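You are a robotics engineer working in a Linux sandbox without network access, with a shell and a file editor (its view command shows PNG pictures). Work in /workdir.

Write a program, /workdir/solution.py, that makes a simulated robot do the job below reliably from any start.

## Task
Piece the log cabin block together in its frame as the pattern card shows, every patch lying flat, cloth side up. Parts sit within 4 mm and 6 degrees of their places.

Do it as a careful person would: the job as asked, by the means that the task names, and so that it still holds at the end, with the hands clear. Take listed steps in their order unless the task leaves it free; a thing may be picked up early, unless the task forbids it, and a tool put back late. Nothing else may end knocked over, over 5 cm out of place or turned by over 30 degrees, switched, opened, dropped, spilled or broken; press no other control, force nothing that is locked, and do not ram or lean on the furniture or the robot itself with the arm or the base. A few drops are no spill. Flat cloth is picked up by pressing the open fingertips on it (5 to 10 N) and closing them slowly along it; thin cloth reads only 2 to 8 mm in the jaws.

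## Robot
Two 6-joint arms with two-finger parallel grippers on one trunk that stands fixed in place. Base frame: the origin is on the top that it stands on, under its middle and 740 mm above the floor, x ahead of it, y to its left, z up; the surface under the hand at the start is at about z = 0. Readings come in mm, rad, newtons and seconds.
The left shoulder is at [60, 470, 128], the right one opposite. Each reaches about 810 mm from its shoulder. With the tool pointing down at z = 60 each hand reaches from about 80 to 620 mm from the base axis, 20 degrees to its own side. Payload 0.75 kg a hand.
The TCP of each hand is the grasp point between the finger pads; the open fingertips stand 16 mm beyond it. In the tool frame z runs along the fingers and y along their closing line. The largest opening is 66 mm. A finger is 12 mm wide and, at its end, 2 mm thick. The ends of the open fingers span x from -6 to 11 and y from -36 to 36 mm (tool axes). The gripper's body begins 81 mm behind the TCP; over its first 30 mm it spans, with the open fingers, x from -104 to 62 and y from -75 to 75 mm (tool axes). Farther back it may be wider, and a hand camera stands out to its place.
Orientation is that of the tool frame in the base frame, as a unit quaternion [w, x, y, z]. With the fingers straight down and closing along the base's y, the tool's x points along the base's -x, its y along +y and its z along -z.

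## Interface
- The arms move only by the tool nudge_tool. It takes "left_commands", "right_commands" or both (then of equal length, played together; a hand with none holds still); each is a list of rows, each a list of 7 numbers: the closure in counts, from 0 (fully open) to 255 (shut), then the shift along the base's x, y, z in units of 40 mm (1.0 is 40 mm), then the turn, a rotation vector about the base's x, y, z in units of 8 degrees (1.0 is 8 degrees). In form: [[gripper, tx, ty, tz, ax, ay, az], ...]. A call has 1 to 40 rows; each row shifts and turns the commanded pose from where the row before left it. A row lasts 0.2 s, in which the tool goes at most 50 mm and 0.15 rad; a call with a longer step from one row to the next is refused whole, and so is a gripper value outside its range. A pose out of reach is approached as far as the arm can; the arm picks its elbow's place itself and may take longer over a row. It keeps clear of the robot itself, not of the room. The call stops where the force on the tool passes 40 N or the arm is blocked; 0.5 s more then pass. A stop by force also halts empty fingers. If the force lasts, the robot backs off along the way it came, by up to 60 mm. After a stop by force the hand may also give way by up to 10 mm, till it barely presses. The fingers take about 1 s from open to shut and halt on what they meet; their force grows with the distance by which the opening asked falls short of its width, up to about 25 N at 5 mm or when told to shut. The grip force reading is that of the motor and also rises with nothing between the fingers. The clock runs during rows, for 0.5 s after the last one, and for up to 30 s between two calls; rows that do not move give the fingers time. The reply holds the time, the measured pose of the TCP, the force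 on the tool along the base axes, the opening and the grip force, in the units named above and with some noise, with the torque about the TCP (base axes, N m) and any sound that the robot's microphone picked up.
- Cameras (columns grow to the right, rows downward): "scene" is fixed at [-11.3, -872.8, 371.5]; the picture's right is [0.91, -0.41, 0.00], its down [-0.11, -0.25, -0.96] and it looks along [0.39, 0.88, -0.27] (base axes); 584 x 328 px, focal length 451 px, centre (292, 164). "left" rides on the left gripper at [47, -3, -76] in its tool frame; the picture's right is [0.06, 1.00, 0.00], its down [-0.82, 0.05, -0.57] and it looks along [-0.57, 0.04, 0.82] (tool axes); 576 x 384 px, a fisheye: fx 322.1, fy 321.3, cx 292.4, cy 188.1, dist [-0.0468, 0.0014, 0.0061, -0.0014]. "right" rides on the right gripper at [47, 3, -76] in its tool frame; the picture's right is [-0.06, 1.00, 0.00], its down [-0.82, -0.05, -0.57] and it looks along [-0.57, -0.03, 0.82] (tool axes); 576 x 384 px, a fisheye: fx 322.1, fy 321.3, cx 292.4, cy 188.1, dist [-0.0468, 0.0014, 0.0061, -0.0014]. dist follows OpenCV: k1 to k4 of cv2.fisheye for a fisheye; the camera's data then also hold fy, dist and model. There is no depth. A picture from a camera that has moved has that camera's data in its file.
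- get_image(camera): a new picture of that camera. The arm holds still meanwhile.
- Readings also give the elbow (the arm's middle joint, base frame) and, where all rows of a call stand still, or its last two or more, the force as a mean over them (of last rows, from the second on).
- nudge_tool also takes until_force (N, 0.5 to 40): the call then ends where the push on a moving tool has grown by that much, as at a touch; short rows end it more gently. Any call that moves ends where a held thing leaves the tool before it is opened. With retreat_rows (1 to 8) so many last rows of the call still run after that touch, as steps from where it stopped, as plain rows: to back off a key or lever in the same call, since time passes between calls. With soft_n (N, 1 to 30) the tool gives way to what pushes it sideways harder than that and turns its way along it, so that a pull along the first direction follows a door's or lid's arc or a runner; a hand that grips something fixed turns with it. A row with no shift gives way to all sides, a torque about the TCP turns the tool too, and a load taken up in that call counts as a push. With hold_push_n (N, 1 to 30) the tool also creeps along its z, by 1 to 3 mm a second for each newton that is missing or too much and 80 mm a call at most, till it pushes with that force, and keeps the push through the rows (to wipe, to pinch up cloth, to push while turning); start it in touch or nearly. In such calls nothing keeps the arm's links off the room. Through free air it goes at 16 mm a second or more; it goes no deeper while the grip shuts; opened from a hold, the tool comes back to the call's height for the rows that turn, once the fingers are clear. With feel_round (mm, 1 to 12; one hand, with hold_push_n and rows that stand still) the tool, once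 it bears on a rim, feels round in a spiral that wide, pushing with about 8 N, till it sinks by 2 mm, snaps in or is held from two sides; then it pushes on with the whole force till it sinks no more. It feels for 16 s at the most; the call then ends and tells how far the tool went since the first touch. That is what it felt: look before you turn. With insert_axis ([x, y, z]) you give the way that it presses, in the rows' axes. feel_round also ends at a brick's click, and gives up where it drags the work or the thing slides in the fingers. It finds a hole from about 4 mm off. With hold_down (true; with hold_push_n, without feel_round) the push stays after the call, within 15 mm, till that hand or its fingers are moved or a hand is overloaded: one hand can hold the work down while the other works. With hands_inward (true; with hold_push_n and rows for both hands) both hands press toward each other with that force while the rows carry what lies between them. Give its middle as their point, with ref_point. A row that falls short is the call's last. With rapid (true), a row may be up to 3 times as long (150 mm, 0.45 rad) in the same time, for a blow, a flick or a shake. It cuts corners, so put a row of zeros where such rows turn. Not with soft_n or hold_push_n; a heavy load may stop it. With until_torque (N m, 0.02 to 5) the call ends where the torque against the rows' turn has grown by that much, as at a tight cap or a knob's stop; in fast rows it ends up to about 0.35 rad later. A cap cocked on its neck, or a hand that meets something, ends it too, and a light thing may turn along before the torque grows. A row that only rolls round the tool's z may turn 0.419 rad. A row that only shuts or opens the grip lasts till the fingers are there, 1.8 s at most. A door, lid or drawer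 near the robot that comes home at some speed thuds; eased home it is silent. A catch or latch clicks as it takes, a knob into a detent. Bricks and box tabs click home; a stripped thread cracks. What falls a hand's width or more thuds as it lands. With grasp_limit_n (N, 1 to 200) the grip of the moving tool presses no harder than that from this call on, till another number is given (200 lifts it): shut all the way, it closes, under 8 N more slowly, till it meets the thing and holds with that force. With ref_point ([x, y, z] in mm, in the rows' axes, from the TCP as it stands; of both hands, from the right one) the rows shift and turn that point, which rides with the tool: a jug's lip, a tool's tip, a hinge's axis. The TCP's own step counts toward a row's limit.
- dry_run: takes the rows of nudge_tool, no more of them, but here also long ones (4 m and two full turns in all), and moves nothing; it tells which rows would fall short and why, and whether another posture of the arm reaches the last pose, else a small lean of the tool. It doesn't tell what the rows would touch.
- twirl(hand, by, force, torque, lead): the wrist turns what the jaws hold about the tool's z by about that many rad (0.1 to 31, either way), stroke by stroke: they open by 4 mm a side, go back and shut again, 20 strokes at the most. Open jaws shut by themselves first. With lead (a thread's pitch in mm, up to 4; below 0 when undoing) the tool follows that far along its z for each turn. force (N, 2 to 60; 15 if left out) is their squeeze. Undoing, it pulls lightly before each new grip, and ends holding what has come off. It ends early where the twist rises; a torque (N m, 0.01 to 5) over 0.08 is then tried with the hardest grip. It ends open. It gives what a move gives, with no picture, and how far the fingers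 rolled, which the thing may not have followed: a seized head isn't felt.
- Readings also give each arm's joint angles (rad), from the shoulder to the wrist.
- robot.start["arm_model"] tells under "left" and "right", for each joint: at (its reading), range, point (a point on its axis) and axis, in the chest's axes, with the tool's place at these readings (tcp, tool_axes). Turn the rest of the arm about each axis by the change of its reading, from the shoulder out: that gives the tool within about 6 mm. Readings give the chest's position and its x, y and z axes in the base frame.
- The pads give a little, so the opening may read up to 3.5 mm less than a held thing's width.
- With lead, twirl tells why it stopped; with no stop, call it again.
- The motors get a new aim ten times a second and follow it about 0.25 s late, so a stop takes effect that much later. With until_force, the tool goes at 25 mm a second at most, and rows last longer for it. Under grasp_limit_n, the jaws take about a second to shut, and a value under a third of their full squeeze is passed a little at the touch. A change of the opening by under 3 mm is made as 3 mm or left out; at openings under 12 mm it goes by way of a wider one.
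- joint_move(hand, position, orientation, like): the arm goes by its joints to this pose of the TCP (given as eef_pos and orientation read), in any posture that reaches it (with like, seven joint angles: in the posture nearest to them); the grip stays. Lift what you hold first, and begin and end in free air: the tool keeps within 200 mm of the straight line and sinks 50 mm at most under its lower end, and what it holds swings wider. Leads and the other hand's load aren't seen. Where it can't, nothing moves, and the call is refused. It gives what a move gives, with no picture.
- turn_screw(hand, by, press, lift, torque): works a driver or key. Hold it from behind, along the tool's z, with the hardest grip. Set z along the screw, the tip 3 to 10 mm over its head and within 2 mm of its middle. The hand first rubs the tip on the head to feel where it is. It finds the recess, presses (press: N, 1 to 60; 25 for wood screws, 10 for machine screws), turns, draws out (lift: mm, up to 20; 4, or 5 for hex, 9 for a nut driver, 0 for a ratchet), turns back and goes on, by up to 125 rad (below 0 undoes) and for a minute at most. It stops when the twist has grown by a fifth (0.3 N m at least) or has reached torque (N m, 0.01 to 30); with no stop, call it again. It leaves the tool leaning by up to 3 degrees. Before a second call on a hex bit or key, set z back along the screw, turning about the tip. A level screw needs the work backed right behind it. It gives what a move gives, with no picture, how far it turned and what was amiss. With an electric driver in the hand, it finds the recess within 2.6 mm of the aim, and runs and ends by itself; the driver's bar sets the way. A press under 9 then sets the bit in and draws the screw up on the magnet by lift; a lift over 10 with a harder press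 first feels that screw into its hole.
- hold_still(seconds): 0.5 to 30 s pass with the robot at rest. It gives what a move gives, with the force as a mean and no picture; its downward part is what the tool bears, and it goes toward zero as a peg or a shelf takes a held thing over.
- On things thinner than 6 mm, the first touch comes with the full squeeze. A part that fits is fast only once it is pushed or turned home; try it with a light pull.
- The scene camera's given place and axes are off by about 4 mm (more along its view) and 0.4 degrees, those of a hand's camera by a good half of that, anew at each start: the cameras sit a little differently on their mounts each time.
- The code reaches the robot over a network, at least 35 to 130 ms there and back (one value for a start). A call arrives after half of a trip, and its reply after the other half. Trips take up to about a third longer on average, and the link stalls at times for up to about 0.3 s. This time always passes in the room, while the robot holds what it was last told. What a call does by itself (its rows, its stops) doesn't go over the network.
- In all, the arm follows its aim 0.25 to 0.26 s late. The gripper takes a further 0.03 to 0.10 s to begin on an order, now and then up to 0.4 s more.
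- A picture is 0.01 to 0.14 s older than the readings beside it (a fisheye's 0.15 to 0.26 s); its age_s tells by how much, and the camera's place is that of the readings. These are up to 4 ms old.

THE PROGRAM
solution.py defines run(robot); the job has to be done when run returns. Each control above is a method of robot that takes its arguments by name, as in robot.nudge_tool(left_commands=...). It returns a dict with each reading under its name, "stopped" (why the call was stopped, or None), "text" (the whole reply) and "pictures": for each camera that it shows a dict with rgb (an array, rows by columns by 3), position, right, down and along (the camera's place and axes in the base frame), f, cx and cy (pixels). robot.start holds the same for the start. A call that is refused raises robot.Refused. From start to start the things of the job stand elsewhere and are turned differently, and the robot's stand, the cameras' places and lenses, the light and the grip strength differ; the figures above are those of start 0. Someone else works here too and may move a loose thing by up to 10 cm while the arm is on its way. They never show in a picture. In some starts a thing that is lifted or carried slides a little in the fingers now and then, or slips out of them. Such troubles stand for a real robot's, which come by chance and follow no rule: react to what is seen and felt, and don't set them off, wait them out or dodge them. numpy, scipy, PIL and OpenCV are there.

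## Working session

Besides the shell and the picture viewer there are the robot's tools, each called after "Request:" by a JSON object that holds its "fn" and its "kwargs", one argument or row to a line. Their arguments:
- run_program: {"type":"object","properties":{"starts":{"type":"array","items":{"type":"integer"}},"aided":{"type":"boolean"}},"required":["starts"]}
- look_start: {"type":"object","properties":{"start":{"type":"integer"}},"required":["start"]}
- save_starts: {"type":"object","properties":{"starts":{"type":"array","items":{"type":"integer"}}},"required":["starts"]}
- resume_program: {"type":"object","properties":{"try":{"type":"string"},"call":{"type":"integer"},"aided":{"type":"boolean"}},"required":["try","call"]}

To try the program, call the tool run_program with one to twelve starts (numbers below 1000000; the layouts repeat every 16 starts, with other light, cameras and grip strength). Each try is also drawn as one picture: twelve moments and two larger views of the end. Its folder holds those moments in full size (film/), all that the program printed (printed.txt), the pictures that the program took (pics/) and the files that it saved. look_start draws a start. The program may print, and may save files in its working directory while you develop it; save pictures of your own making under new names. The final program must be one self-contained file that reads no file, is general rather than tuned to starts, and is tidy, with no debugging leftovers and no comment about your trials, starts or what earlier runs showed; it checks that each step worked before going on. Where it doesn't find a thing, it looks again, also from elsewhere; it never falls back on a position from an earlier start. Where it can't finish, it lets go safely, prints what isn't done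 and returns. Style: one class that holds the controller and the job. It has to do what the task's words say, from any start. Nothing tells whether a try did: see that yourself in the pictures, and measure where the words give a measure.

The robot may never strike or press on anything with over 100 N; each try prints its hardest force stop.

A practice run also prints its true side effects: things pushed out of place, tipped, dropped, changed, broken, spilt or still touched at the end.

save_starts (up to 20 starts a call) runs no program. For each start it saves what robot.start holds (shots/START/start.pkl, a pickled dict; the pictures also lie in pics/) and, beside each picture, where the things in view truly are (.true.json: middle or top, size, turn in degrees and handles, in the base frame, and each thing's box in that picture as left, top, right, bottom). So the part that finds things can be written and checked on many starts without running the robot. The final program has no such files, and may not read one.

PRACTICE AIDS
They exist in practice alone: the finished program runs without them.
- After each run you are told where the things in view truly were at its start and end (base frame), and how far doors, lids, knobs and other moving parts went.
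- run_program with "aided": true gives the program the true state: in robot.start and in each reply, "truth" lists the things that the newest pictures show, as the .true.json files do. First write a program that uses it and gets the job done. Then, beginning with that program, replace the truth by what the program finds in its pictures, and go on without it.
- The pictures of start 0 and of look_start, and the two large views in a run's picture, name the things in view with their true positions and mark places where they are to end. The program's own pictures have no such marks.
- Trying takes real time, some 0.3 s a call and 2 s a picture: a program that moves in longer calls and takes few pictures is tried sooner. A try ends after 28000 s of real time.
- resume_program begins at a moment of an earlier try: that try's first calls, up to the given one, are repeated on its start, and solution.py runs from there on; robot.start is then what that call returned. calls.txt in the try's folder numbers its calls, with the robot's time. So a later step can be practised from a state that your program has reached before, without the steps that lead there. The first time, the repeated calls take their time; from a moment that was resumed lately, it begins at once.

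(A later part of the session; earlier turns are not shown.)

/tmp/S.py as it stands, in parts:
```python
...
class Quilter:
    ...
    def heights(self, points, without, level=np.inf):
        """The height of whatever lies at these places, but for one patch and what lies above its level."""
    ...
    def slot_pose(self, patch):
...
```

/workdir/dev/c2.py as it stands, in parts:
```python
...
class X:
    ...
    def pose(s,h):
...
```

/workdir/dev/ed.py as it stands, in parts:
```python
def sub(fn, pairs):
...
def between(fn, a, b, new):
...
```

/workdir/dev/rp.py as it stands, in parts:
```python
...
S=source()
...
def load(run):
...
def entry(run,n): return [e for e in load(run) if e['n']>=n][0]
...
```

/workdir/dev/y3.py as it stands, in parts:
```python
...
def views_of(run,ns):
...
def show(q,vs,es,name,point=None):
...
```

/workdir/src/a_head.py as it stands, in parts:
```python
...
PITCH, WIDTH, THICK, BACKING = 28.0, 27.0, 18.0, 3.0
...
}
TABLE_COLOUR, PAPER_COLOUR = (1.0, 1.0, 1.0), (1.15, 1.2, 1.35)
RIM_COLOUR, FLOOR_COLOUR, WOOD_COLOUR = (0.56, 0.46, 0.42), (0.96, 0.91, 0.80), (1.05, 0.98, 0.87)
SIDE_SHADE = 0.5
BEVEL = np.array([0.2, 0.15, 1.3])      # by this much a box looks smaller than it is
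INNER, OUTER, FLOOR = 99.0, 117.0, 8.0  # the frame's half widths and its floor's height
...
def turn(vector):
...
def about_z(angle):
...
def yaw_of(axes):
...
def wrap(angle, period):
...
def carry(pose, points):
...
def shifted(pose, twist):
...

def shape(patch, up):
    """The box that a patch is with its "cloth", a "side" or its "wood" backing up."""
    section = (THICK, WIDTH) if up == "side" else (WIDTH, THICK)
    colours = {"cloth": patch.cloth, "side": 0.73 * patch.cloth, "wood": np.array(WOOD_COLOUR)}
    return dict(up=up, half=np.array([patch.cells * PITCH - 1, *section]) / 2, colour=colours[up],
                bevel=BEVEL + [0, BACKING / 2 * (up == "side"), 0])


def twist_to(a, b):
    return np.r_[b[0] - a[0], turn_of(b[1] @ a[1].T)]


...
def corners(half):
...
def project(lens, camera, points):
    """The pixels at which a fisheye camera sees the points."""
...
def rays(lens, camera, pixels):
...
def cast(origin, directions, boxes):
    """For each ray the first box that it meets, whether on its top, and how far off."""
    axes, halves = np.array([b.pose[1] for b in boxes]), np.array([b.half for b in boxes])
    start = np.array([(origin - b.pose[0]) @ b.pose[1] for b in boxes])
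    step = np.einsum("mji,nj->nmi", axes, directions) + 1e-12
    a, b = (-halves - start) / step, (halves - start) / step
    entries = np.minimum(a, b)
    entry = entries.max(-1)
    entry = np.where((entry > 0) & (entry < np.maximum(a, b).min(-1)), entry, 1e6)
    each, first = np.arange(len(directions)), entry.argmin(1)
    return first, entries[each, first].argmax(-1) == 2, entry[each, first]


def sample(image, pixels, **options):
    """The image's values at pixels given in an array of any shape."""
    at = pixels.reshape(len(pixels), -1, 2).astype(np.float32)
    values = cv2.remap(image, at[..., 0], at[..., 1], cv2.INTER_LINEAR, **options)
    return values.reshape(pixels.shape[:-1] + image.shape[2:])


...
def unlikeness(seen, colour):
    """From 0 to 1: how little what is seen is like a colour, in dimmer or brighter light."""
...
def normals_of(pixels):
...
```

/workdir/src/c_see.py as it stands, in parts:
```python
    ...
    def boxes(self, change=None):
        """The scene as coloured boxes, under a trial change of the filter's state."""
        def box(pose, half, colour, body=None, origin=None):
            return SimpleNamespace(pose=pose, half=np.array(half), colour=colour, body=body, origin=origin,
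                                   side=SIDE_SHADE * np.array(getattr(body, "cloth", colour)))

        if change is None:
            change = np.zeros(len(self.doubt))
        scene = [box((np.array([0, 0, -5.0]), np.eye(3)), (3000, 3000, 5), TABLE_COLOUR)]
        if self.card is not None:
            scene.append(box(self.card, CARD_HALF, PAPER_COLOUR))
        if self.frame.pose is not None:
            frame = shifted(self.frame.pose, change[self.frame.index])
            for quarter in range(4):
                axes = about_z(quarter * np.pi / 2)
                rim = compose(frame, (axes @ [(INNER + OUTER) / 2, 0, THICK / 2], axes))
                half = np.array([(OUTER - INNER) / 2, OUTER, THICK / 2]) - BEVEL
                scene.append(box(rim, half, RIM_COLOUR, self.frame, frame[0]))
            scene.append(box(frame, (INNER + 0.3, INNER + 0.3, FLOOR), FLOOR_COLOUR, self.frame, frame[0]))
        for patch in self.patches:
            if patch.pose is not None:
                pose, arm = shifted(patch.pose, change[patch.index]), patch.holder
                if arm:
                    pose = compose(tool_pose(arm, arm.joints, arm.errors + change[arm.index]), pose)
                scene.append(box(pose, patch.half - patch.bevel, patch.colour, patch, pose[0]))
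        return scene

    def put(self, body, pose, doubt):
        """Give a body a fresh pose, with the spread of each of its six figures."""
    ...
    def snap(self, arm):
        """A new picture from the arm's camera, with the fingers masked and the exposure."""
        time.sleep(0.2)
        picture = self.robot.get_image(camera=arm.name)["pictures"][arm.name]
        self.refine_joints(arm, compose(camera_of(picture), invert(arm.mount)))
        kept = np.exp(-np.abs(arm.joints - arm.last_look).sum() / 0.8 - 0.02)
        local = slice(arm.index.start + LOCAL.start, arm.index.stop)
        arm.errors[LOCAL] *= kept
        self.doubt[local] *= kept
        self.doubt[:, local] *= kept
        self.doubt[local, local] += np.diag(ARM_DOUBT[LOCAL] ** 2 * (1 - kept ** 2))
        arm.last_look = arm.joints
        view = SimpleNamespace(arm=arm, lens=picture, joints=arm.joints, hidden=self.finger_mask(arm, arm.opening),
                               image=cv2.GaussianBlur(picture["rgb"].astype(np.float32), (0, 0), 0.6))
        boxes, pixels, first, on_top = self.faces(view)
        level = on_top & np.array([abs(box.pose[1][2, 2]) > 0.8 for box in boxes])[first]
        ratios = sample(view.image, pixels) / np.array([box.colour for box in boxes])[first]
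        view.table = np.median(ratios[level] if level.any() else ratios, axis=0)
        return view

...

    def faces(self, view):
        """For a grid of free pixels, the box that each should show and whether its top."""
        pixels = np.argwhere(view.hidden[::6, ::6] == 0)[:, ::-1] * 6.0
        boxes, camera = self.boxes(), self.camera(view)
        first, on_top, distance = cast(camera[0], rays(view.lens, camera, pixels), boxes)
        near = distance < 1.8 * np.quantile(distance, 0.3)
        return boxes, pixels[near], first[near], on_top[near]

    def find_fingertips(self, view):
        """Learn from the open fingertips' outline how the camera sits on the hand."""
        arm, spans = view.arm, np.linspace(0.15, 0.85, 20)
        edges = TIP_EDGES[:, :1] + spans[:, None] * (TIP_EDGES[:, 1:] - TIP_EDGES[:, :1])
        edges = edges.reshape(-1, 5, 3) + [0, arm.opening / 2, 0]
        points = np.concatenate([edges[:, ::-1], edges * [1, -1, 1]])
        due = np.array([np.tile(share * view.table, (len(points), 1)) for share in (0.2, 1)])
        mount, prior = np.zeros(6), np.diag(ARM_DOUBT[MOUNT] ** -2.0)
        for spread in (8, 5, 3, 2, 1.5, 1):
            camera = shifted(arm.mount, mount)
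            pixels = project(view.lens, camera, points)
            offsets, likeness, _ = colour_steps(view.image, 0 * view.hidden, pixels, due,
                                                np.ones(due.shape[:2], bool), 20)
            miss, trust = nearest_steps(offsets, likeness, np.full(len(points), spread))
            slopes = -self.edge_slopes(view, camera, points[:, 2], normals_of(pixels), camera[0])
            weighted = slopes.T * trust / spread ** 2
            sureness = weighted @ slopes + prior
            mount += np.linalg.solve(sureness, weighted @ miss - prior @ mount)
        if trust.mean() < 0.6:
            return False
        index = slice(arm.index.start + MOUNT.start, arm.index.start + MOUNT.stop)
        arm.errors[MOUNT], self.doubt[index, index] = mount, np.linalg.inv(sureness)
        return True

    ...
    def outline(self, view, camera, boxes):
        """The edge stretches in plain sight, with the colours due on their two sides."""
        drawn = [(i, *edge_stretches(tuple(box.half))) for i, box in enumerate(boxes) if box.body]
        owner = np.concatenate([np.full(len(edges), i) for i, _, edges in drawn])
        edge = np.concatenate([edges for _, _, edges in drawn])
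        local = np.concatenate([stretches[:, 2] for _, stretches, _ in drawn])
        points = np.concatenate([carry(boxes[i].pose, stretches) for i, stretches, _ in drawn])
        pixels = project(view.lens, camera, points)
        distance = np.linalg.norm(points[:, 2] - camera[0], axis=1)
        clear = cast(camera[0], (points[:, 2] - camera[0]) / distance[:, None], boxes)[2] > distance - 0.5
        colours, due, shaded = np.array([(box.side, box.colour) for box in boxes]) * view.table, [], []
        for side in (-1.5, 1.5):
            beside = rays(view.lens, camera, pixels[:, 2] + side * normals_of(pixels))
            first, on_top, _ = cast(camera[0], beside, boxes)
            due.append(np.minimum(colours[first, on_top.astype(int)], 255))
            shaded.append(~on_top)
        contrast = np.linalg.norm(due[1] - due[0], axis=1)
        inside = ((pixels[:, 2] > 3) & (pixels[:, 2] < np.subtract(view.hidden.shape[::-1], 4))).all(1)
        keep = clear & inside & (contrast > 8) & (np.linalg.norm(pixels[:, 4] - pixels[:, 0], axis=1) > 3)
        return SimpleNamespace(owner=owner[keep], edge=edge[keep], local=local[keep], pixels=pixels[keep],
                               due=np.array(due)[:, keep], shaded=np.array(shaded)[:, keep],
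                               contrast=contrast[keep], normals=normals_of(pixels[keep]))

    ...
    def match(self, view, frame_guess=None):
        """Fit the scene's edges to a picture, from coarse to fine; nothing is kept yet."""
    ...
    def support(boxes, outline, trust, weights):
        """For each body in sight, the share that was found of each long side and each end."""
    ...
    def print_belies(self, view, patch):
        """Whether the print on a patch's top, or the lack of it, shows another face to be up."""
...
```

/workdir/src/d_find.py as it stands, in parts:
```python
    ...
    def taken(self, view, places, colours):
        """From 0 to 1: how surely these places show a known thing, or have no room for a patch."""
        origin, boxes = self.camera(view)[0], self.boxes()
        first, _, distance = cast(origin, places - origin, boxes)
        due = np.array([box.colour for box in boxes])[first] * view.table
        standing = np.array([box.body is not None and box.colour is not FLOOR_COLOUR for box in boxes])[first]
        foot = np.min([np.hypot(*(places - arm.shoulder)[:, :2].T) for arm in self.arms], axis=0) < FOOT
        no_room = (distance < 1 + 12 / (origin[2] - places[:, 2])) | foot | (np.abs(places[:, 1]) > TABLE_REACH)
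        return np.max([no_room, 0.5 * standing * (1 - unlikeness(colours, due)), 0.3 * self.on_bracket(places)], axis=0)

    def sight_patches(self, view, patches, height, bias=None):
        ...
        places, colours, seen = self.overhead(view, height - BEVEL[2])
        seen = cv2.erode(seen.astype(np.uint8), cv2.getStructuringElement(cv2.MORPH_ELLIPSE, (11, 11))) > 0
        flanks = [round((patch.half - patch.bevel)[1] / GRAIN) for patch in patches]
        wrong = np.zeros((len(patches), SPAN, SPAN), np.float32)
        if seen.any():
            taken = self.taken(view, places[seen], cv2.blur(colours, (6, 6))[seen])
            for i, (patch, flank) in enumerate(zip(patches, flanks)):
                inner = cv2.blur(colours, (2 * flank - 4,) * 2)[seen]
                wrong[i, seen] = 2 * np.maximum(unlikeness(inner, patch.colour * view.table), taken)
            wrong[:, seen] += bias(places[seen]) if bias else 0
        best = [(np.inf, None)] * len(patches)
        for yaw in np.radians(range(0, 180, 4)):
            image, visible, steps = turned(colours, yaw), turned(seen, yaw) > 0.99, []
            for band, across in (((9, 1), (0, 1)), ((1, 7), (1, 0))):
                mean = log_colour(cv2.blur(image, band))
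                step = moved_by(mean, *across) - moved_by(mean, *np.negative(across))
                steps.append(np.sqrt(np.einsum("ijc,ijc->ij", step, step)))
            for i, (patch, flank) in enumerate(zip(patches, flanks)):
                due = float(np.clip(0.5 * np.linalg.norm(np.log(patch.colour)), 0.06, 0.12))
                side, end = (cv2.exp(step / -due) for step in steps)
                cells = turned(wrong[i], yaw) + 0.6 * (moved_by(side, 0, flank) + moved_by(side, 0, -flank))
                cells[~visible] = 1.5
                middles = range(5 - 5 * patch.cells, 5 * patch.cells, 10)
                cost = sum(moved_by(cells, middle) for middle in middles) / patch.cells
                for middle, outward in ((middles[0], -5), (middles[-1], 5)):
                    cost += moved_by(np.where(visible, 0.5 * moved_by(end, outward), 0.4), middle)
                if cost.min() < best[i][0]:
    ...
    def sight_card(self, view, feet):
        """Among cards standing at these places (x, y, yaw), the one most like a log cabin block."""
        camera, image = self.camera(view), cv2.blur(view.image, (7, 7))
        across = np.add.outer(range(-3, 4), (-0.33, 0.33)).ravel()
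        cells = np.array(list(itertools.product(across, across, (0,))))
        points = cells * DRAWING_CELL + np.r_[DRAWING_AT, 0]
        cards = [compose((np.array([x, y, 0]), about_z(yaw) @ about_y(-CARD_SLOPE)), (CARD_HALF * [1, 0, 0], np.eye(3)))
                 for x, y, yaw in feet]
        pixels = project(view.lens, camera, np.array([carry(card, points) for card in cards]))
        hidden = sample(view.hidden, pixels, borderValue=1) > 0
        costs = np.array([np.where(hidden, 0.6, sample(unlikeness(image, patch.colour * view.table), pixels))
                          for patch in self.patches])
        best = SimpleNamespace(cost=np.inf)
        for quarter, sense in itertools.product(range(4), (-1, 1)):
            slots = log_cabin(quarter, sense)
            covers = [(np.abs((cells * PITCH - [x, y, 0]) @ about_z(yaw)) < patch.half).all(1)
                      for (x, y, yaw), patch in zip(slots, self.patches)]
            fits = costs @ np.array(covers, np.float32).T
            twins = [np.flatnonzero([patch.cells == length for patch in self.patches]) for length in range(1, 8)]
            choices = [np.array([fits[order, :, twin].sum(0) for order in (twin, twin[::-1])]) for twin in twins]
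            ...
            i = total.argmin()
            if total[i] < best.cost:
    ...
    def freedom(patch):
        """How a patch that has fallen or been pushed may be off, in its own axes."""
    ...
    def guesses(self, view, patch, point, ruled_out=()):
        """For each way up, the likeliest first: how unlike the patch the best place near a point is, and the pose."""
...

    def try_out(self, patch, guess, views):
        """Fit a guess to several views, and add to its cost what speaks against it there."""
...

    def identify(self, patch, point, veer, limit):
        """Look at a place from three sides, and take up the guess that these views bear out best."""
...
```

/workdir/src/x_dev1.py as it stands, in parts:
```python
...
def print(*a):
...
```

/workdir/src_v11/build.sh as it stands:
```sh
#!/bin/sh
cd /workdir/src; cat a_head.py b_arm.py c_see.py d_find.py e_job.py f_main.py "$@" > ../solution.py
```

Request:
{"fn": "run_program", "kwargs": {
  "starts": [3,0,4],
  "aided": true
}}

```text
start 3: the program ran to its end; ended at 2113 s after 908 calls; force stops 0; side effects: none; picture: runs/018_start3/film.png
truly, at the start (base frame, mm): red patch square middle [494.0, 200.0, 9.0], turned 127.0 degrees; cream patch square middle [520.0, -125.0, 9.0], turned -100.0 degrees; yellow patch strip middle [474.0, 410.0, 9.0], turned -58.0 degrees; green patch strip middle [616.0, -313.0, 9.0], turned -59.0 degrees; teal patch strip middle [516.0, -241.0, 9.0], turned 92.0 degrees; pink patch strip middle [158.0, 53.0, 9.0], turned 84.0 degrees; white patch strip middle [114.0, -55.0, 9.0], turned -164.0 degrees; blue patch strip middle [150.0, 286.0, 9.0], turned 99.0 degrees; purple patch strip middle [313.0, 432.0, 9.0],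 turned -93.0 degrees; orange patch strip middle [334.0, -378.0, 9.0], turned 177.0 degrees; beige patch strip middle [438.0, 281.0, 9.0], turned 12.0 degrees; brown patch strip middle [396.0, -254.0, 9.0], turned -66.0 degrees; black patch strip middle [338.0, 191.0, 9.0], turned 2.0 degrees; block frame middle [360.0, 5.0, 9.0], turned -90.0 degrees; pattern card middle [655.0, -23.0, 133.0], turned -92.0 degrees
truly, at the end (base frame, mm): red patch square middle [361.0, 5.0, 17.0], turned 1.0 degrees; cream patch square middle [361.0, -25.0, 17.0], turned 90.0 degrees; yellow patch strip middle [390.0, -10.0, 17.0], turned 89.0 degrees; green patch strip middle [375.0, 35.0, 17.0], turned 180.0 degrees; teal patch strip middle [331.0, 4.0, 17.0], turned -90.0 degrees; pink patch strip middle [361.0, -53.0, 17.0], turned 1.0 degrees; white patch strip middle [419.0, -8.0, 17.0], turned 90.0 degrees; blue patch strip middle [375.0, 63.0, 17.0], turned -180.0 degrees; purple patch strip middle [303.0, 6.0, 17.0], turned -90.0 degrees; orange patch strip middle [361.0, -81.0, 17.0], turned -180.0 degrees; beige patch strip middle [446.0, -9.0, 17.0], turned 90.0 degrees; brown patch strip middle [373.0, 90.0, 17.0], turned 0.0 degrees; black patch strip middle [276.0, 5.0, 17.0], turned -90.0 degrees
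dropped brown
the brown patch slipped out of the fingers
the brown patch slipped out of the fingers
dropped orange
dropped white
dropped pink
dropped teal
The block is pieced together.

start 0: the program ran to its end; ended at 4855 s after 1845 calls; force stops 0; side effects: none; picture: runs/018_start0/film.png
truly, at the start (base frame, mm): red patch square middle [516.0, -73.0, 9.0], turned -160.0 degrees; cream patch square middle [390.0, -148.0, 9.0], turned 84.0 degrees; yellow patch strip middle [220.0, 389.0, 9.0], turned 78.0 degrees; green patch strip middle [499.0, -381.0, 9.0], turned -113.0 degrees; teal patch strip middle [531.0, -273.0, 9.0], turned -98.0 degrees; pink patch strip middle [525.0, 365.0, 9.0], turned -39.0 degrees; white patch strip middle [439.0, -254.0, 9.0], turned 38.0 degrees; blue patch strip middle [372.0, 520.0, 9.0], turned -153.0 degrees; purple patch strip middle [531.0, 208.0, 9.0], turned 91.0 degrees; orange patch strip middle [256.0, -180.0, 9.0], turned -30.0 degrees; beige patch strip middle [363.0, 319.0, 9.0], turned -30.0 degrees; brown patch strip middle [269.0, -359.0, 9.0], turned 177.0 degrees; black patch strip middle [261.0, 176.0, 9.0], turned 2.0 degrees; block frame middle [360.0, 5.0, 9.0], turned -90.0 degrees; pattern card middle [676.0, 16.0, 133.0], turned -90.0 degrees
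truly, at the end (base frame, mm): red patch square middle [361.0, 3.0, 17.0], turned -89.0 degrees; cream patch square middle [361.0, -25.0, 17.0], turned -177.0 degrees; yellow patch strip middle [389.0, -10.0, 17.0], turned -89.0 degrees; green patch strip middle [375.0, 34.0, 17.0], turned 0.0 degrees; teal patch strip middle [333.0, 6.0, 17.0], turned -90.0 degrees; pink patch strip middle [362.0, -54.0, 17.0], turned 0.0 degrees; white patch strip middle [418.0, -9.0, 17.0], turned -90.0 degrees; blue patch strip middle [375.0, 62.0, 17.0], turned -180.0 degrees; purple patch strip middle [302.0, 4.0, 17.0], turned 90.0 degrees; orange patch strip middle [339.0, -139.0, 14.0], turned 2.0 degrees; beige patch strip middle [446.0, -10.0, 17.0], turned 90.0 degrees; brown patch strip middle [373.0, 90.0, 17.0], turned 0.0 degrees; black patch strip middle [275.0, 4.0, 17.0], turned -90.0 degrees
the black patch slipped out of the fingers
dropped orange
the orange patch is not where it was
the orange patch is not where it was
the orange patch is not where it should be
the orange patch is not where it was
the orange patch is not where it should be
the orange patch is not where it was
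the orange patch is not where it should be
the orange patch is not where it should be
the orange patch is not where it should be
the orange patch is not where it was
the orange patch measures 0.0 mm between the fingers
the orange patch is not where it was
the teal patch slipped out of the fingers
the cream patch is not where it was
the right hand does not get down to [ 397. -175.   25.]
the right hand does not get down to [ 396. -175.   26.]
Not in place: purple, orange

start 4: the program ran to its end; ended at 1493 s after 669 calls; force stops 0; side effects: none; picture: runs/018_start4/film.png
truly, at the start (base frame, mm): red patch square middle [269.0, 434.0, 9.0], turned 37.0 degrees; cream patch square middle [467.0, -151.0, 9.0], turned -58.0 degrees; yellow patch strip middle [549.0, 300.0, 9.0], turned -172.0 degrees; green patch strip middle [520.0, -265.0, 9.0], turned -102.0 degrees; teal patch strip middle [369.0, -218.0, 9.0], turned 9.0 degrees; pink patch strip middle [412.0, 345.0, 9.0], turned 80.0 degrees; white patch strip middle [248.0, -190.0, 9.0], turned -19.0 degrees; blue patch strip middle [316.0, 311.0, 9.0], turned 113.0 degrees; purple patch strip middle [437.0, 494.0, 9.0], turned 63.0 degrees; orange patch strip middle [209.0, -348.0, 9.0], turned 122.0 degrees; beige patch strip middle [206.0, 302.0, 9.0], turned 64.0 degrees; brown patch strip middle [182.0, -34.0, 9.0], turned 72.0 degrees; black patch strip middle [417.0, 201.0, 9.0], turned 9.0 degrees; block frame middle [360.0, 5.0, 9.0], turned -90.0 degrees; pattern card middle [657.0, 14.0, 133.0], turned -90.0 degrees
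truly, at the end (base frame, mm): red patch square middle [360.0, 5.0, 17.0], turned -90.0 degrees; cream patch square middle [361.0, -26.0, 17.0], turned 0.0 degrees; yellow patch strip middle [391.0, -9.0, 17.0], turned 89.0 degrees; green patch strip middle [374.0, 34.0, 17.0], turned -1.0 degrees; teal patch strip middle [331.0, 6.0, 17.0], turned 90.0 degrees; pink patch strip middle [361.0, -53.0, 17.0], turned 0.0 degrees; white patch strip middle [419.0, -10.0, 17.0], turned 90.0 degrees; blue patch strip middle [375.0, 63.0, 17.0], turned -180.0 degrees; purple patch strip middle [303.0, 5.0, 17.0], turned -90.0 degrees; orange patch strip middle [361.0, -81.0, 17.0], turned 0.0 degrees; beige patch strip middle [446.0, -9.0, 17.0], turned -90.0 degrees; brown patch strip middle [373.0, 90.0, 17.0], turned -180.0 degrees; black patch strip middle [276.0, 4.0, 17.0], turned -90.0 degrees
the purple patch is not where it was
dropped purple
dropped white
dropped pink
dropped teal
dropped yellow
dropped red
The block is pieced together.
```

```bash
cd /workdir; dev/key.sh 018_start0 50 | grep -v -e '^STOP' | cut -c1-135 | sed -n '/DROP orange/,$p' | head -75
```

```text
[607 #253] DROP orange [ 331 -107 73] roll -0
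PRINT dropped orange
[609 #254] IDENTIFY orange [ 331 -107 73] 0
  trial   wood  0.62 -> 0.60 [322. -22.  20.] tilt 12 1888768638 gap -8 bel 0.0
  trial T side  0.83 -> 1.01 [ 333. -157.   12.] tilt 7 868703545374 gap -19 bel 0.0
[663 #270] IDENTIFY orange [ 328 -159 22] 0
  trial   wood  0.79 -> 0.62 [ 332. -138.   20.] tilt 5 466874737386 gap -3 bel 0.0
  trial T side  1.12 -> 0.90 [ 333. -153.   13.] tilt 27 848784677596 gap -17 bel 0.0
[704 #278] IDENTIFY orange [363 48 26] 0
  trial   wood  0.60 -> 0.71 [419.  -0.  17.] tilt 3 761880521 gap -1 bel 0.0
  trial   cloth 0.50 -> 1.35 [362. -74.  11.] tilt 1 3004030033 gap -7 bel 1.0
[764 #293] IDENTIFY orange [349 64 26] 0
  trial   wood  0.77 -> 0.70 [316.   8.  19.] tilt 15 046705787678 gap -6 bel 0.0
  trial   cloth 0.50 -> 1.13 [362. -77.  13.] tilt 8 00110101 gap -7 bel 0.0
[783 #299] IDENTIFY orange [ 331 -107 73] 1
  trial   wood  0.84 -> 0.66 [408. -13.  22.] tilt 18 838671887116 gap 2 bel 0.0
  trial T side  0.89 -> 1.06 [ 333. -156.   10.] tilt 7 869772864042 gap -21 bel 0.0
[835 #308] IDENTIFY orange [418 -13 17] 1
  trial   wood  0.73 -> 0.66 [364.  54.  18.] tilt 7 08808808 gap -1 bel 0.0
  trial   cloth 0.50 -> 1.29 [363. -76.  16.] tilt 9 20210123012 gap -3 bel 1.0
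[879 #317] IDENTIFY orange [ 365 -137 17] 1
  trial   wood  0.70 -> 0.69 [ 332. -137.   16.] tilt 12 76867052613 gap -3 bel 0.0
  trial T side  1.34 -> 0.97 [ 333. -151.   15.] tilt 36 84875408497 gap -13 bel 0.0
[922 #326] IDENTIFY orange [ 331 -142 17] 1
  trial   wood  0.67 -> 0.51 [315. -24.  19.] tilt 5 7788187658 gap -2 bel 0.0
  trial T side  1.08 -> 0.86 [ 332. -151.   14.] tilt 37 848854758497 gap -14 bel 0.0
[978 #340] MEASURED orange wood est [313.4 -22.5 20.8] yaw 89.3 tilt 22.8 | true [330, -152, 15] 2 tilt 131
[978 #340] ==== ROLL orange wood None 0.8s
[978 #340] DRAG orange [310.03 -23.53 29.14] [ 6 10.39]
[1011 #356] MEASURED orange wood est [316.1 -15.8 20.9] yaw 89.2 tilt 5.3 | true [330, -152, 15] 2 tilt 131
[1011 #356] ==== ROLL orange wood ('right', (0.6), ([ 300., -188., 16]), (30)) 1.0s
PRINT the orange patch is not where it was
[1018 #360] IDENTIFY orange [317 -14 21] 0
  trial   wood  0.55 -> 0.68 [327.  -1.  17.] tilt 9 564643723147 gap -1 bel 0.0
  trial   cloth 0.50 -> 1.30 [363. -75.  15.] tilt 4 300240320022 gap -5 bel 1.0
[1074 #376] IDENTIFY orange [ 329 -159 22] 0
  trial   wood  0.67 -> 0.61 [321. -25.  20.] tilt 8 7676188228 gap -1 bel 0.0
  trial T wood  0.83 -> 0.72 [ 332. -140.   16.] tilt 9 47751545687 gap -6 bel 0.0
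[1109 #384] IDENTIFY orange [363 46 26] 0
  trial   wood  0.64 -> 0.62 [419.  -5.  18.] tilt 2 86880733 gap -1 bel 0.0
  trial   cloth 0.50 -> 1.34 [363. -74.  12.] tilt 2 3004030033 gap -6 bel 1.0
[1163 #399] IDENTIFY orange [317 -14 21] 1
  trial   wood  0.58 -> 0.61 [317.   1.  17.] tilt 9 72874578563 gap -6 bel 0.0
  trial   cloth 0.50 -> 1.46 [360. -76.   7.] tilt 12 40213013001 gap -12 bel 1.0
[1206 #411] MEASURED orange wood est [313.1 1.7 17.1] yaw 83.5 tilt 11.5 | true [330, -152, 15] 2 tilt 131
[1206 #411] ==== ROLL orange wood ('left', (2.4), ([300., 251., 16]), (-30)) 1.0s
PRINT the orange patch is not where it was
[1217 #416] IDENTIFY orange [314 2 18] 0
  trial   wood  0.67 -> 0.63 [320. -14.  19.] tilt 7 66867690612 gap -3 bel 0.0
  trial   cloth 0.50 -> 1.38 [360. -75.  12.] tilt 8 1023022010 gap -12 bel 0.7
[1248 #424] IDENTIFY orange [ 333 -135 26] 0
  trial   wood  0.72 -> 0.59 [ 333. -140.   25.] tilt 13 869854853553 gap -0 bel 0.0
  trial T side  0.82 -> 0.89 [ 332. -160.    7.] tilt 13 488540406450 gap -7 bel 0.0
[1294 #439] IDENTIFY orange [ 328 -160 22] 0
  trial   wood  0.85 -> 0.73 [ 333. -138.   15.] tilt 7 466672626378 gap -6 bel 0.0
  trial T side  1.17 -> 0.88 [ 333. -152.   14.] tilt 32 848784778497 gap -16 bel 0.0
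[1331 #447] IDENTIFY orange [363 43 26] 0
  trial   wood  0.63 -> 0.65 [419.  -9.  16.] tilt 2 68707534 gap -2 bel 0.0
  trial   cloth 0.50 -> 1.34 [363. -74.  12.] tilt 2 3004030032 gap -6 bel 1.0
[1388 #462] IDENTIFY orange [314 2 18] 1
  trial   wood  0.69 -> 0.62 [315. -13.  23.] tilt 5 6758077780 gap 3 bel 0.0
  trial   cloth 0.50 -> 1.42 [360. -74.  10.] tilt 2 4012101300 gap -9 bel 1.0
[1439 #476] MEASURED orange unknown {'centre': [330, -152, 15], 'yaw': 2, 'tilt': 131
PRINT the orange patch is not where it should be
[1450 #479] IDENTIFY orange [417 -34 26] 1
  trial   wood  0.62 -> 0.63 [406. -10.  16.] tilt 8 80184477268 gap -3 bel 0.0
  trial   cloth 0.50 -> 1.40 [364. -77.   9.] tilt 7 203301201 gap -9 bel 1.0
[1498 #492] MEASURED orange wood est [408 -11.1 23.2] yaw 92 tilt 3.9 | true [330, -152, 15] 2 tilt 131
[1498 #492] ==== ROLL orange wood ('right', (2.6), ([ 300., -188., 16]), (-150)) 0.9s
PRINT the orange patch is not where it was
[1513 #497] IDENTIFY orange [412 -11 24] 0
  trial   wood  0.65 -> 0.78 [418.  -9.  22.] tilt 2 8088221008 gap 3 bel 0.0
  trial   cloth 0.50 -> 1.34 [363. -76.  14.] tilt 9 30230121011 gap -6 bel 1.0
[1539 #505] IDENTIFY orange [417 -34 26] 0
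  trial   wood  0.78 -> 0.72 [316.  -7.  15.] tilt 5 76781090777 gap -7 bel 0.0
```

```bash
cd /workdir/dev; python3 w5.py 18.0:orange:256,258,260,272,274,276,1840; cd ..; dev/key.sh 018_start0 1500 | grep -v -e '^STOP' -e trial | cut -c1-135 | tail -32
```

```text
[4449 #1620] MEASURED pink cloth est [363.9 -51.2 17.4] yaw -179.6 tilt 0 off [ 2 -1.7] | true [363, -53, 17] 0 tilt 0
[4449 #1620] DRAG teal [335.87 7.26 26.39] [-0.36 1.2 ]
[4465 #1631] MEASURED teal cloth est [336.6 8.4 17.4] yaw 89.2 tilt 0 off [3.3 2.1] | true [336, 7, 17] -91 tilt 0
[4465 #1631] DRAG teal [336.63 8.38 26.41] [-1.13 0.09]
[4486 #1643] MEASURED teal cloth est [336.8 8.4 17.4] yaw 89.6 tilt 0 off [3.5 2.1] | true [336, 7, 17] -91 tilt 0
[4486 #1643] DRAG teal [336.83 8.42 26.41] [-1.32 0.05]
[4503 #1654] MEASURED teal cloth est [336.5 8.5 17.4] yaw 89.4 tilt 0 off [3.2 2.2] | true [336, 7, 17] -91 tilt 0
[4503 #1654] DRAG teal [336.51 8.5 26.43] [-1 -0.03]
[4518 #1665] MEASURED teal cloth est [337.3 8.4 17.4] yaw 88.9 tilt 0 off [3.9 2.1] | true [336, 7, 17] -91 tilt 0
[4518 #1665] DRAG teal [337.26 8.41 26.4 ] [-1.75 0.05]
[4539 #1676] MEASURED teal cloth est [336 8.1 17.4] yaw 90.6 tilt 0 off [2.7 1.8] | true [336, 6, 17] -91 tilt 0
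[4539 #1676] ==== green right cost 1.2 lay lean -10 [ 6.67 0 16.11] 46 [375 35 17] 0.2s
[4583 #1704] MEASURED green cloth est [376.1 36.1 17.4] yaw -179.3 tilt 0 off [1.1 1.4] | true [375, 34, 17] 0 tilt 0
[4583 #1704] ==== yellow left cost 0.2 lay lean -5 [ 5.35 0 16.47] 46 [390 -7 17] 0.2s
[4634 #1733] MEASURED yellow cloth est [389.9 -7.6 17.5] yaw 90.9 tilt 0 off [ 0.4 -0.5] | true [389, -10, 17] -90 tilt 0
[4634 #1733] ==== cream right cost 0 lay lean 0 [ 4 0 16.7] 46 [362 -21 17] 0.1s
PRINT the cream patch is not where it was
[4643 #1736] IDENTIFY cream [ 393 -145 8] 0
[4685 #1746] MEASURED cream cloth est [ 392.8 -175.2 9 ] yaw 2.6 tilt 0.1 | true [389, -177, 9] 92 tilt 0
[4685 #1746] ==== cream right cost 0 lay lean 0 [ 4 0 16.7] 46 [362 -21 17] 0.1s
PRINT the right hand does not get down to [ 397 -175 25]
[4711 #1763] MEASURED cream cloth est [ 392.3 -174.8 9 ] yaw 2.4 tilt 0 | true [389, -177, 9] 92 tilt 0
[4711 #1763] ==== cream right cost 0 lay lean 0 [ 4 0 16.7] 46 [362 -21 17] 0.1s
PRINT the right hand does not get down to [ 396 -175 26]
[4737 #1779] MEASURED cream cloth est [ 392.1 -174.9 9 ] yaw 2.2 tilt 0 | true [389, -177, 9] 92 tilt 0
[4737 #1779] ==== cream right cost 0 lay lean 0 [ 4 0 16.7] 46 [362 -21 18] 0.1s
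[4773 #1803] MEASURED cream cloth est [362.6 -22.7 17.5] yaw 93.2 tilt 0 off [ 0.9 -1.3] | true [361, -25, 17] -177 tilt 0
[4773 #1803] ==== red right cost 1 lay lean 10 [ 1.21 0 17.5 ] 46 [361 7 17] 0.0s
[4809 #1825] MEASURED red cloth est [362.3 5.5 17.5] yaw 91.3 tilt 0 off [ 0.9 -1.2] | true [361, 3, 17] -89 tilt 0
[4822 #1829] DRAG pink [365.2 -51.01 26.4 ] [-1.01 -0.55]
[4840 #1840] MEASURED pink cloth est [363.9 -51.7 17.5] yaw -179.5 tilt 0 off [ 1.9 -2.3] | true [362, -54, 17] 0 tilt 0
PRINT Not in place: purple, orange
```

View /workdir/pics/a.png

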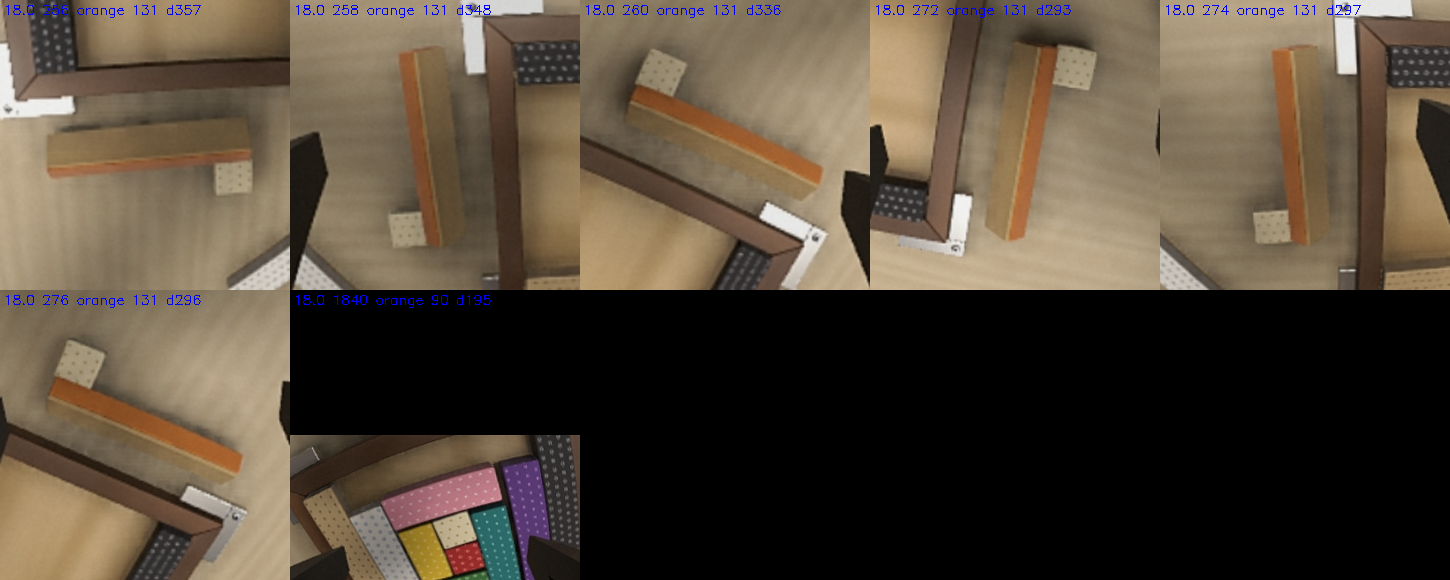

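```bash
cd /workdir; nproc; free -g | head -2; cp -r src src_v12; cd dev; cat > y2.py <<'EOF'
from ed import *
sub('a_head.py',[('''TABLE_COLOUR, PAPER_COLOUR = (1.0, 1.0, 1.0), (1.15, 1.2, 1.35)''','''TABLE_COLOUR, PAPER_COLOUR = (1.0, 1.0, 1.0), (1.38, 1.44, 1.62)'''),
('''SIDE_SHADE = 0.5
''','''SIDE_TONE, SHADE = 0.73, 0.68           # a box's sides are this much darker, and upright faces again
'''),
('''    """For each ray the first box that it meets, whether on its top, and how far off."""''','''    """For each ray the first box that it meets, on which face, and how far off."""'''),
('''    return first, entries[each, first].argmax(-1) == 2, entry[each, first]''','''    axis = entries[each, first].argmax(-1)
    return first, 2 * axis + (step[each, first, axis] < 0), entry[each, first]''')])
between('a_head.py','def shape(patch','def twist_to(','''def painted(colour):
    """The colours of a box's faces, in the order -x, +x, -y, +y, -z, +z."""
    return np.outer([SIDE_TONE] * 5 + [1], colour)


def shape(patch, up):
    """The box that a patch is with its "cloth", a "side" or its "wood" backing up."""
    section = (THICK, WIDTH) if up == "side" else (WIDTH, THICK)
    colours = painted(patch.cloth)
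    colours[4] = WOOD_COLOUR
    colours = colours[{"cloth": [0, 1, 2, 3, 4, 5], "side": [0, 1, 4, 5, 3, 2], "wood": [0, 1, 3, 2, 5, 4]}[up]]
    return dict(up=up, half=np.array([patch.cells * PITCH - 1, *section]) / 2, colours=colours,
                bevel=BEVEL + [0, BACKING / 2 * (up == "side"), 0])


''')
sub('c_see.py',[('''        def box(pose, half, colour, body=None, origin=None):
            return SimpleNamespace(pose=pose, half=np.array(half), colour=colour, body=body, origin=origin,
                                   side=SIDE_SHADE * np.array(getattr(body, "cloth", colour)))
''','''        def box(pose, half, colours, body=None, origin=None):
            upward = np.outer(pose[1][2], (-1, 1)).ravel()
            return SimpleNamespace(pose=pose, half=np.array(half), body=body, origin=origin, level=upward > 0.85,
                                   colours=colours * (SHADE + (1 - SHADE) * upward[:, None]))
'''),('5), TABLE_COLOUR)]','5), painted(TABLE_COLOUR))]'),('CARD_HALF, PAPER_COLOUR)','CARD_HALF, painted(PAPER_COLOUR))'),
('half, RIM_COLOUR,','half, painted(RIM_COLOUR),'),
('''            scene.append(box(frame, (INNER + 0.3, INNER + 0.3, FLOOR), FLOOR_COLOUR, self.frame, frame[0]))''',
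'''            half = (INNER + 0.3, INNER + 0.3, FLOOR)
            scene.append(box(frame, half, painted(FLOOR_COLOUR), self.frame, frame[0]))'''),
('patch.bevel, patch.colour,','patch.bevel, patch.colours,'),
('''        boxes, pixels, first, on_top = self.faces(view)
        level = on_top & np.array([abs(box.pose[1][2, 2]) > 0.8 for box in boxes])[first]
        ratios = sample(view.image, pixels) / np.array([box.colour for box in boxes])[first]
        view.table = np.median(ratios[level] if level.any() else ratios, axis=0)
''','''        pixels, camera = np.argwhere(view.hidden[::6, ::6] == 0)[:, ::-1] * 6.0, self.camera(view)
        due = render(camera[0], rays(picture, camera, pixels), self.boxes())
        near = due.distance < 1.8 * np.quantile(due.distance, 0.3)
        ratios = sample(view.image, pixels) / due.colours
        view.table = np.median(ratios[near & due.level] if (near & due.level).any() else ratios, axis=0)
'''),
('''        colours, due, shaded = np.array([(box.side, box.colour) for box in boxes]) * view.table, [], []
        for side in (-1.5, 1.5):
            beside = rays(view.lens, camera, pixels[:, 2] + side * normals_of(pixels))
            first, on_top, _ = cast(camera[0], beside, boxes)
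            due.append(np.minimum(colours[first, on_top.astype(int)], 255))
            shaded.append(~on_top)
''','''        sides = [render(camera[0], rays(view.lens, camera, pixels[:, 2] + side * normals_of(pixels)), boxes)
                 for side in (-1.5, 1.5)]
        due = np.minimum([side.colours * view.table for side in sides], 255)
        shaded = ~np.array([side.level for side in sides])
'''),('''due=np.array(due)[:, keep], shaded=np.array(shaded)[:, keep],
                               contrast''','''due=due[:, keep], shaded=shaded[:, keep],
                               contrast''')])
between('c_see.py','    def faces(self','    def find_fingertips(','')
sub('a_head.py',[('''def sample(image''','''def render(origin, directions, boxes):
    """What each ray should show."""
    first, face, distance = cast(origin, directions, boxes)
    return SimpleNamespace(first=first, face=face, distance=distance,
                           colours=np.array([box.colours for box in boxes])[first, face],
                           level=np.array([box.level for box in boxes])[first, face])


def sample(image''')])
sub('d_find.py',[('''        first, _, distance = cast(origin, places - origin, boxes)
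        due = np.array([box.colour for box in boxes])[first] * view.table
        standing = np.array([box.body is not None and box.colour is not FLOOR_COLOUR for box in boxes])[first]
''','''        due = render(origin, places - origin, boxes)
        standing = np.array([box.body is not None and box.pose[0][2] > FLOOR / 2 for box in boxes])[due.first]
        known = standing * (1 - unlikeness(colours, due.colours * view.table))
'''),('(distance < 1 + 12','(due.distance < 1 + 12'),('0.5 * standing * (1 - unlikeness(colours, due))','0.5 * known'),
('patch.colour * view.table), taken','patch.colours[5] * view.table), taken'),('np.log(patch.colour)','np.log(patch.colours[5])'),
('unlikeness(image, patch.colour *','unlikeness(image, patch.cloth *')])
between('d_find.py','    def try_out(self','    def identify(self','''    def evidence(self, view, patch):
        """For each face of a patch in sight, how much better its pixels are explained with the patch than without."""
        camera, boxes = self.camera(view), self.boxes()
        ends = project(view.lens, camera, carry(patch.pose, corners(patch.half)))
        pixels = np.argwhere(view.hidden[::2, ::2] == 0)[:, ::-1] * 2.0
        pixels = pixels[((pixels > ends.min(0)) & (pixels < ends.max(0))).all(1)]
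        if not len(pixels):
            return []
        directions, seen = rays(view.lens, camera, pixels), sample(view.image, pixels)
        there, gone = (render(camera[0], directions, scene)
                       for scene in (boxes, [box for box in boxes if box.body is not patch]))
        gain = unlikeness(seen, gone.colours * view.table) - unlikeness(seen, there.colours * view.table)
        faces = [gain[(there.distance < gone.distance) & (there.face == face)] for face in range(6)]
        return [(face.mean(), min(len(face) / 40, 1)) for face in faces if len(face)]

    def try_out(self, patch, guess, views):
        """Fit a guess to several views, and add to its cost what speaks against it there."""
        vars(patch).update(shape(patch, guess.up))
        self.put(patch, guess.pose, self.freedom(patch))
        shares = []
        for view in views:
            fit = self.match(view)
            patch.pose = shifted(patch.pose, fit.change[patch.index])
            self.doubt[patch.index, patch.index] = fit.doubt[patch.index, patch.index]
            shares += [share for share in fit.support.get(patch.name, []) if share is not None]
        bottom = carry(patch.pose, np.array(list(itertools.product(np.linspace(-1, 1, 9), (-1, 0, 1), (-1,))))
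                       * (patch.half - [4, 4, 0]))
        gaps = bottom[:, 2] - self.heights(bottom, patch, patch.pose[0][2])
        belied = np.mean([self.print_belies(view, patch) for view in views])
        ev = np.array([(0, 0.5)] + [face for view in views for face in self.evidence(view, patch)])
        guess = SimpleNamespace(c0=guess.cost, up=guess.up, pose=patch.pose, shares=shares, gaps=gaps, gap=gaps.min(), belied=belied, ev=ev)
        guess.cost = 1 - sum(shares) / max(len(shares), 6)
        patch.pose = None
        return guess

''')
EOF
python3 y2.py
cat > y6.py <<'EOF'
"""all recorded identify calls -> trials with features"""
import os; os.environ['OMP_NUM_THREADS']='1'; os.environ['OPENBLAS_NUM_THREADS']='1'
from y3 import *
from types import SimpleNamespace as NS
import multiprocessing as mp, re
cv2.setNumThreads(1)
def cases(run):
    out=[]; r='%03d_start%s'%(int(run.split('.')[0]),run.split('.')[1]); seen=set()
    for n,name,point in pickle.load(open(f'/workdir/runs/{r}/idents.pkl','rb')):
        es=[e for e in load(run) if e['n']>n][:3]
        t=es[-1]['truth'][name]; key=(name,tuple(np.round(np.array(t['centre'])/8)),tuple(np.round(point/60)))
        if key in seen or sum(k[:2]==key[:2] for k in seen)>=4: continue
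        seen.add(key); out.append((run,name,[e['n'] for e in es],point))
    return out
def work(c):
    run,name,ns,point=c; q,vs,es=views_of(run,ns); p=q.P[name]; p.pose=None; t=es[-1]['truth'][name]
    off=q.frame.pose[0]-np.r_[es[-1]['truth']['block']['centre'][:2],0]; true=np.array(t['centre'])+off
    T=[q.try_out(p,NS(cost=.5,up='cloth',pose=q.slot_pose(p)),vs)]; done=[]
    for v in list(vs):
        G=q.guesses(v,p,point); G+=q.guesses(v,p,point,[G[0].pose])
        for g in G:
            if g.cost>1.4 or any(g.up==d.up and np.allclose(g.pose[0],d.pose[0],atol=4) and abs(S.wrap(S.yaw_of(g.pose[1])-S.yaw_of(d.pose[1]),np.pi))<.05 for d in done): continue
            done.append(g)
            for spin,roll in ([(0,0),(np.pi,0),(0,-.7),(np.pi,-.7),(0,.7),(np.pi,.7)] if g.up=='side' else [(0,0)]):
                top=np.array([0,0,13.5 if roll else 0]); R=g.pose[1]@S.about_z(spin)@S.turn([roll,0,0])
                x=q.try_out(p,NS(cost=g.cost,up=g.up,pose=(g.pose[0]+top-R@top,R)),vs); x.roll=roll; T.append(x)
        vs=vs[1:]+vs[:1]
    return c,true,t,[vars(x) for x in T]
if __name__=='__main__':
    C=[c for r in sys.argv[2:] for c in cases(r)]; C.append(('16.1','beige',[173,176,178],np.array([440.,-100,20]))); C.append(('16.6','yellow',[74,77,80],np.array([500.,260,20])));  C.append(('16.6','beige',[109,112,115],np.array([350.,180,20]))); print(len(C),flush=True)
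    with mp.Pool(os.cpu_count()) as P: R=P.map(work,C,1)
    pickle.dump(R,open(sys.argv[1],'wb'))
EOF
time python3 y6.py /tmp/tr1.pkl 17.2 17.3 17.6 18.0 18.3 18.4
```

```text
2
               total        used        free      shared  buff/cache   available
Mem:               3           0           3           0           0           3
87
Still running in the background as job /tmp/bash_jobs.1000/f7e3d286f8c6 (pid 5904).
```

```bash
cat /tmp/bash_jobs.1000/f7e3d286f8c6/rc 2>/dev/null; tail -5 /tmp/bash_jobs.1000/f7e3d286f8c6/stdout; tail -5 /tmp/bash_jobs.1000/f7e3d286f8c6/stderr; ls -la /tmp/tr1.pkl; cd /workdir; ls; wc -l src/*.py; ps aux | grep python | head
```

```text
2
               total        used        free      shared  buff/cache   available
Mem:               3           0           3           0           0           3
87
dev
pics
runs
shots
solution.py
src
src_v10
src_v11
src_v12
start0
tab.py
   398 src/a_head.py
   234 src/b_arm.py
   264 src/c_see.py
   296 src/d_find.py
   335 src/e_job.py
    87 src/f_main.py
   183 src/x_dev1.py
    59 src/x_run1.py
    10 src/x_run2.py
    40 src/x_run3.py
    20 src/x_run4.py
    28 src/x_run5.py
    39 src/x_run6.py
  1993 total
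agent     5944  0.0  0.0   4320  2672 ?        S    08:19   0:00 grep pythonls: cannot access '/tmp/tr1.pkl': No such file or directory
```

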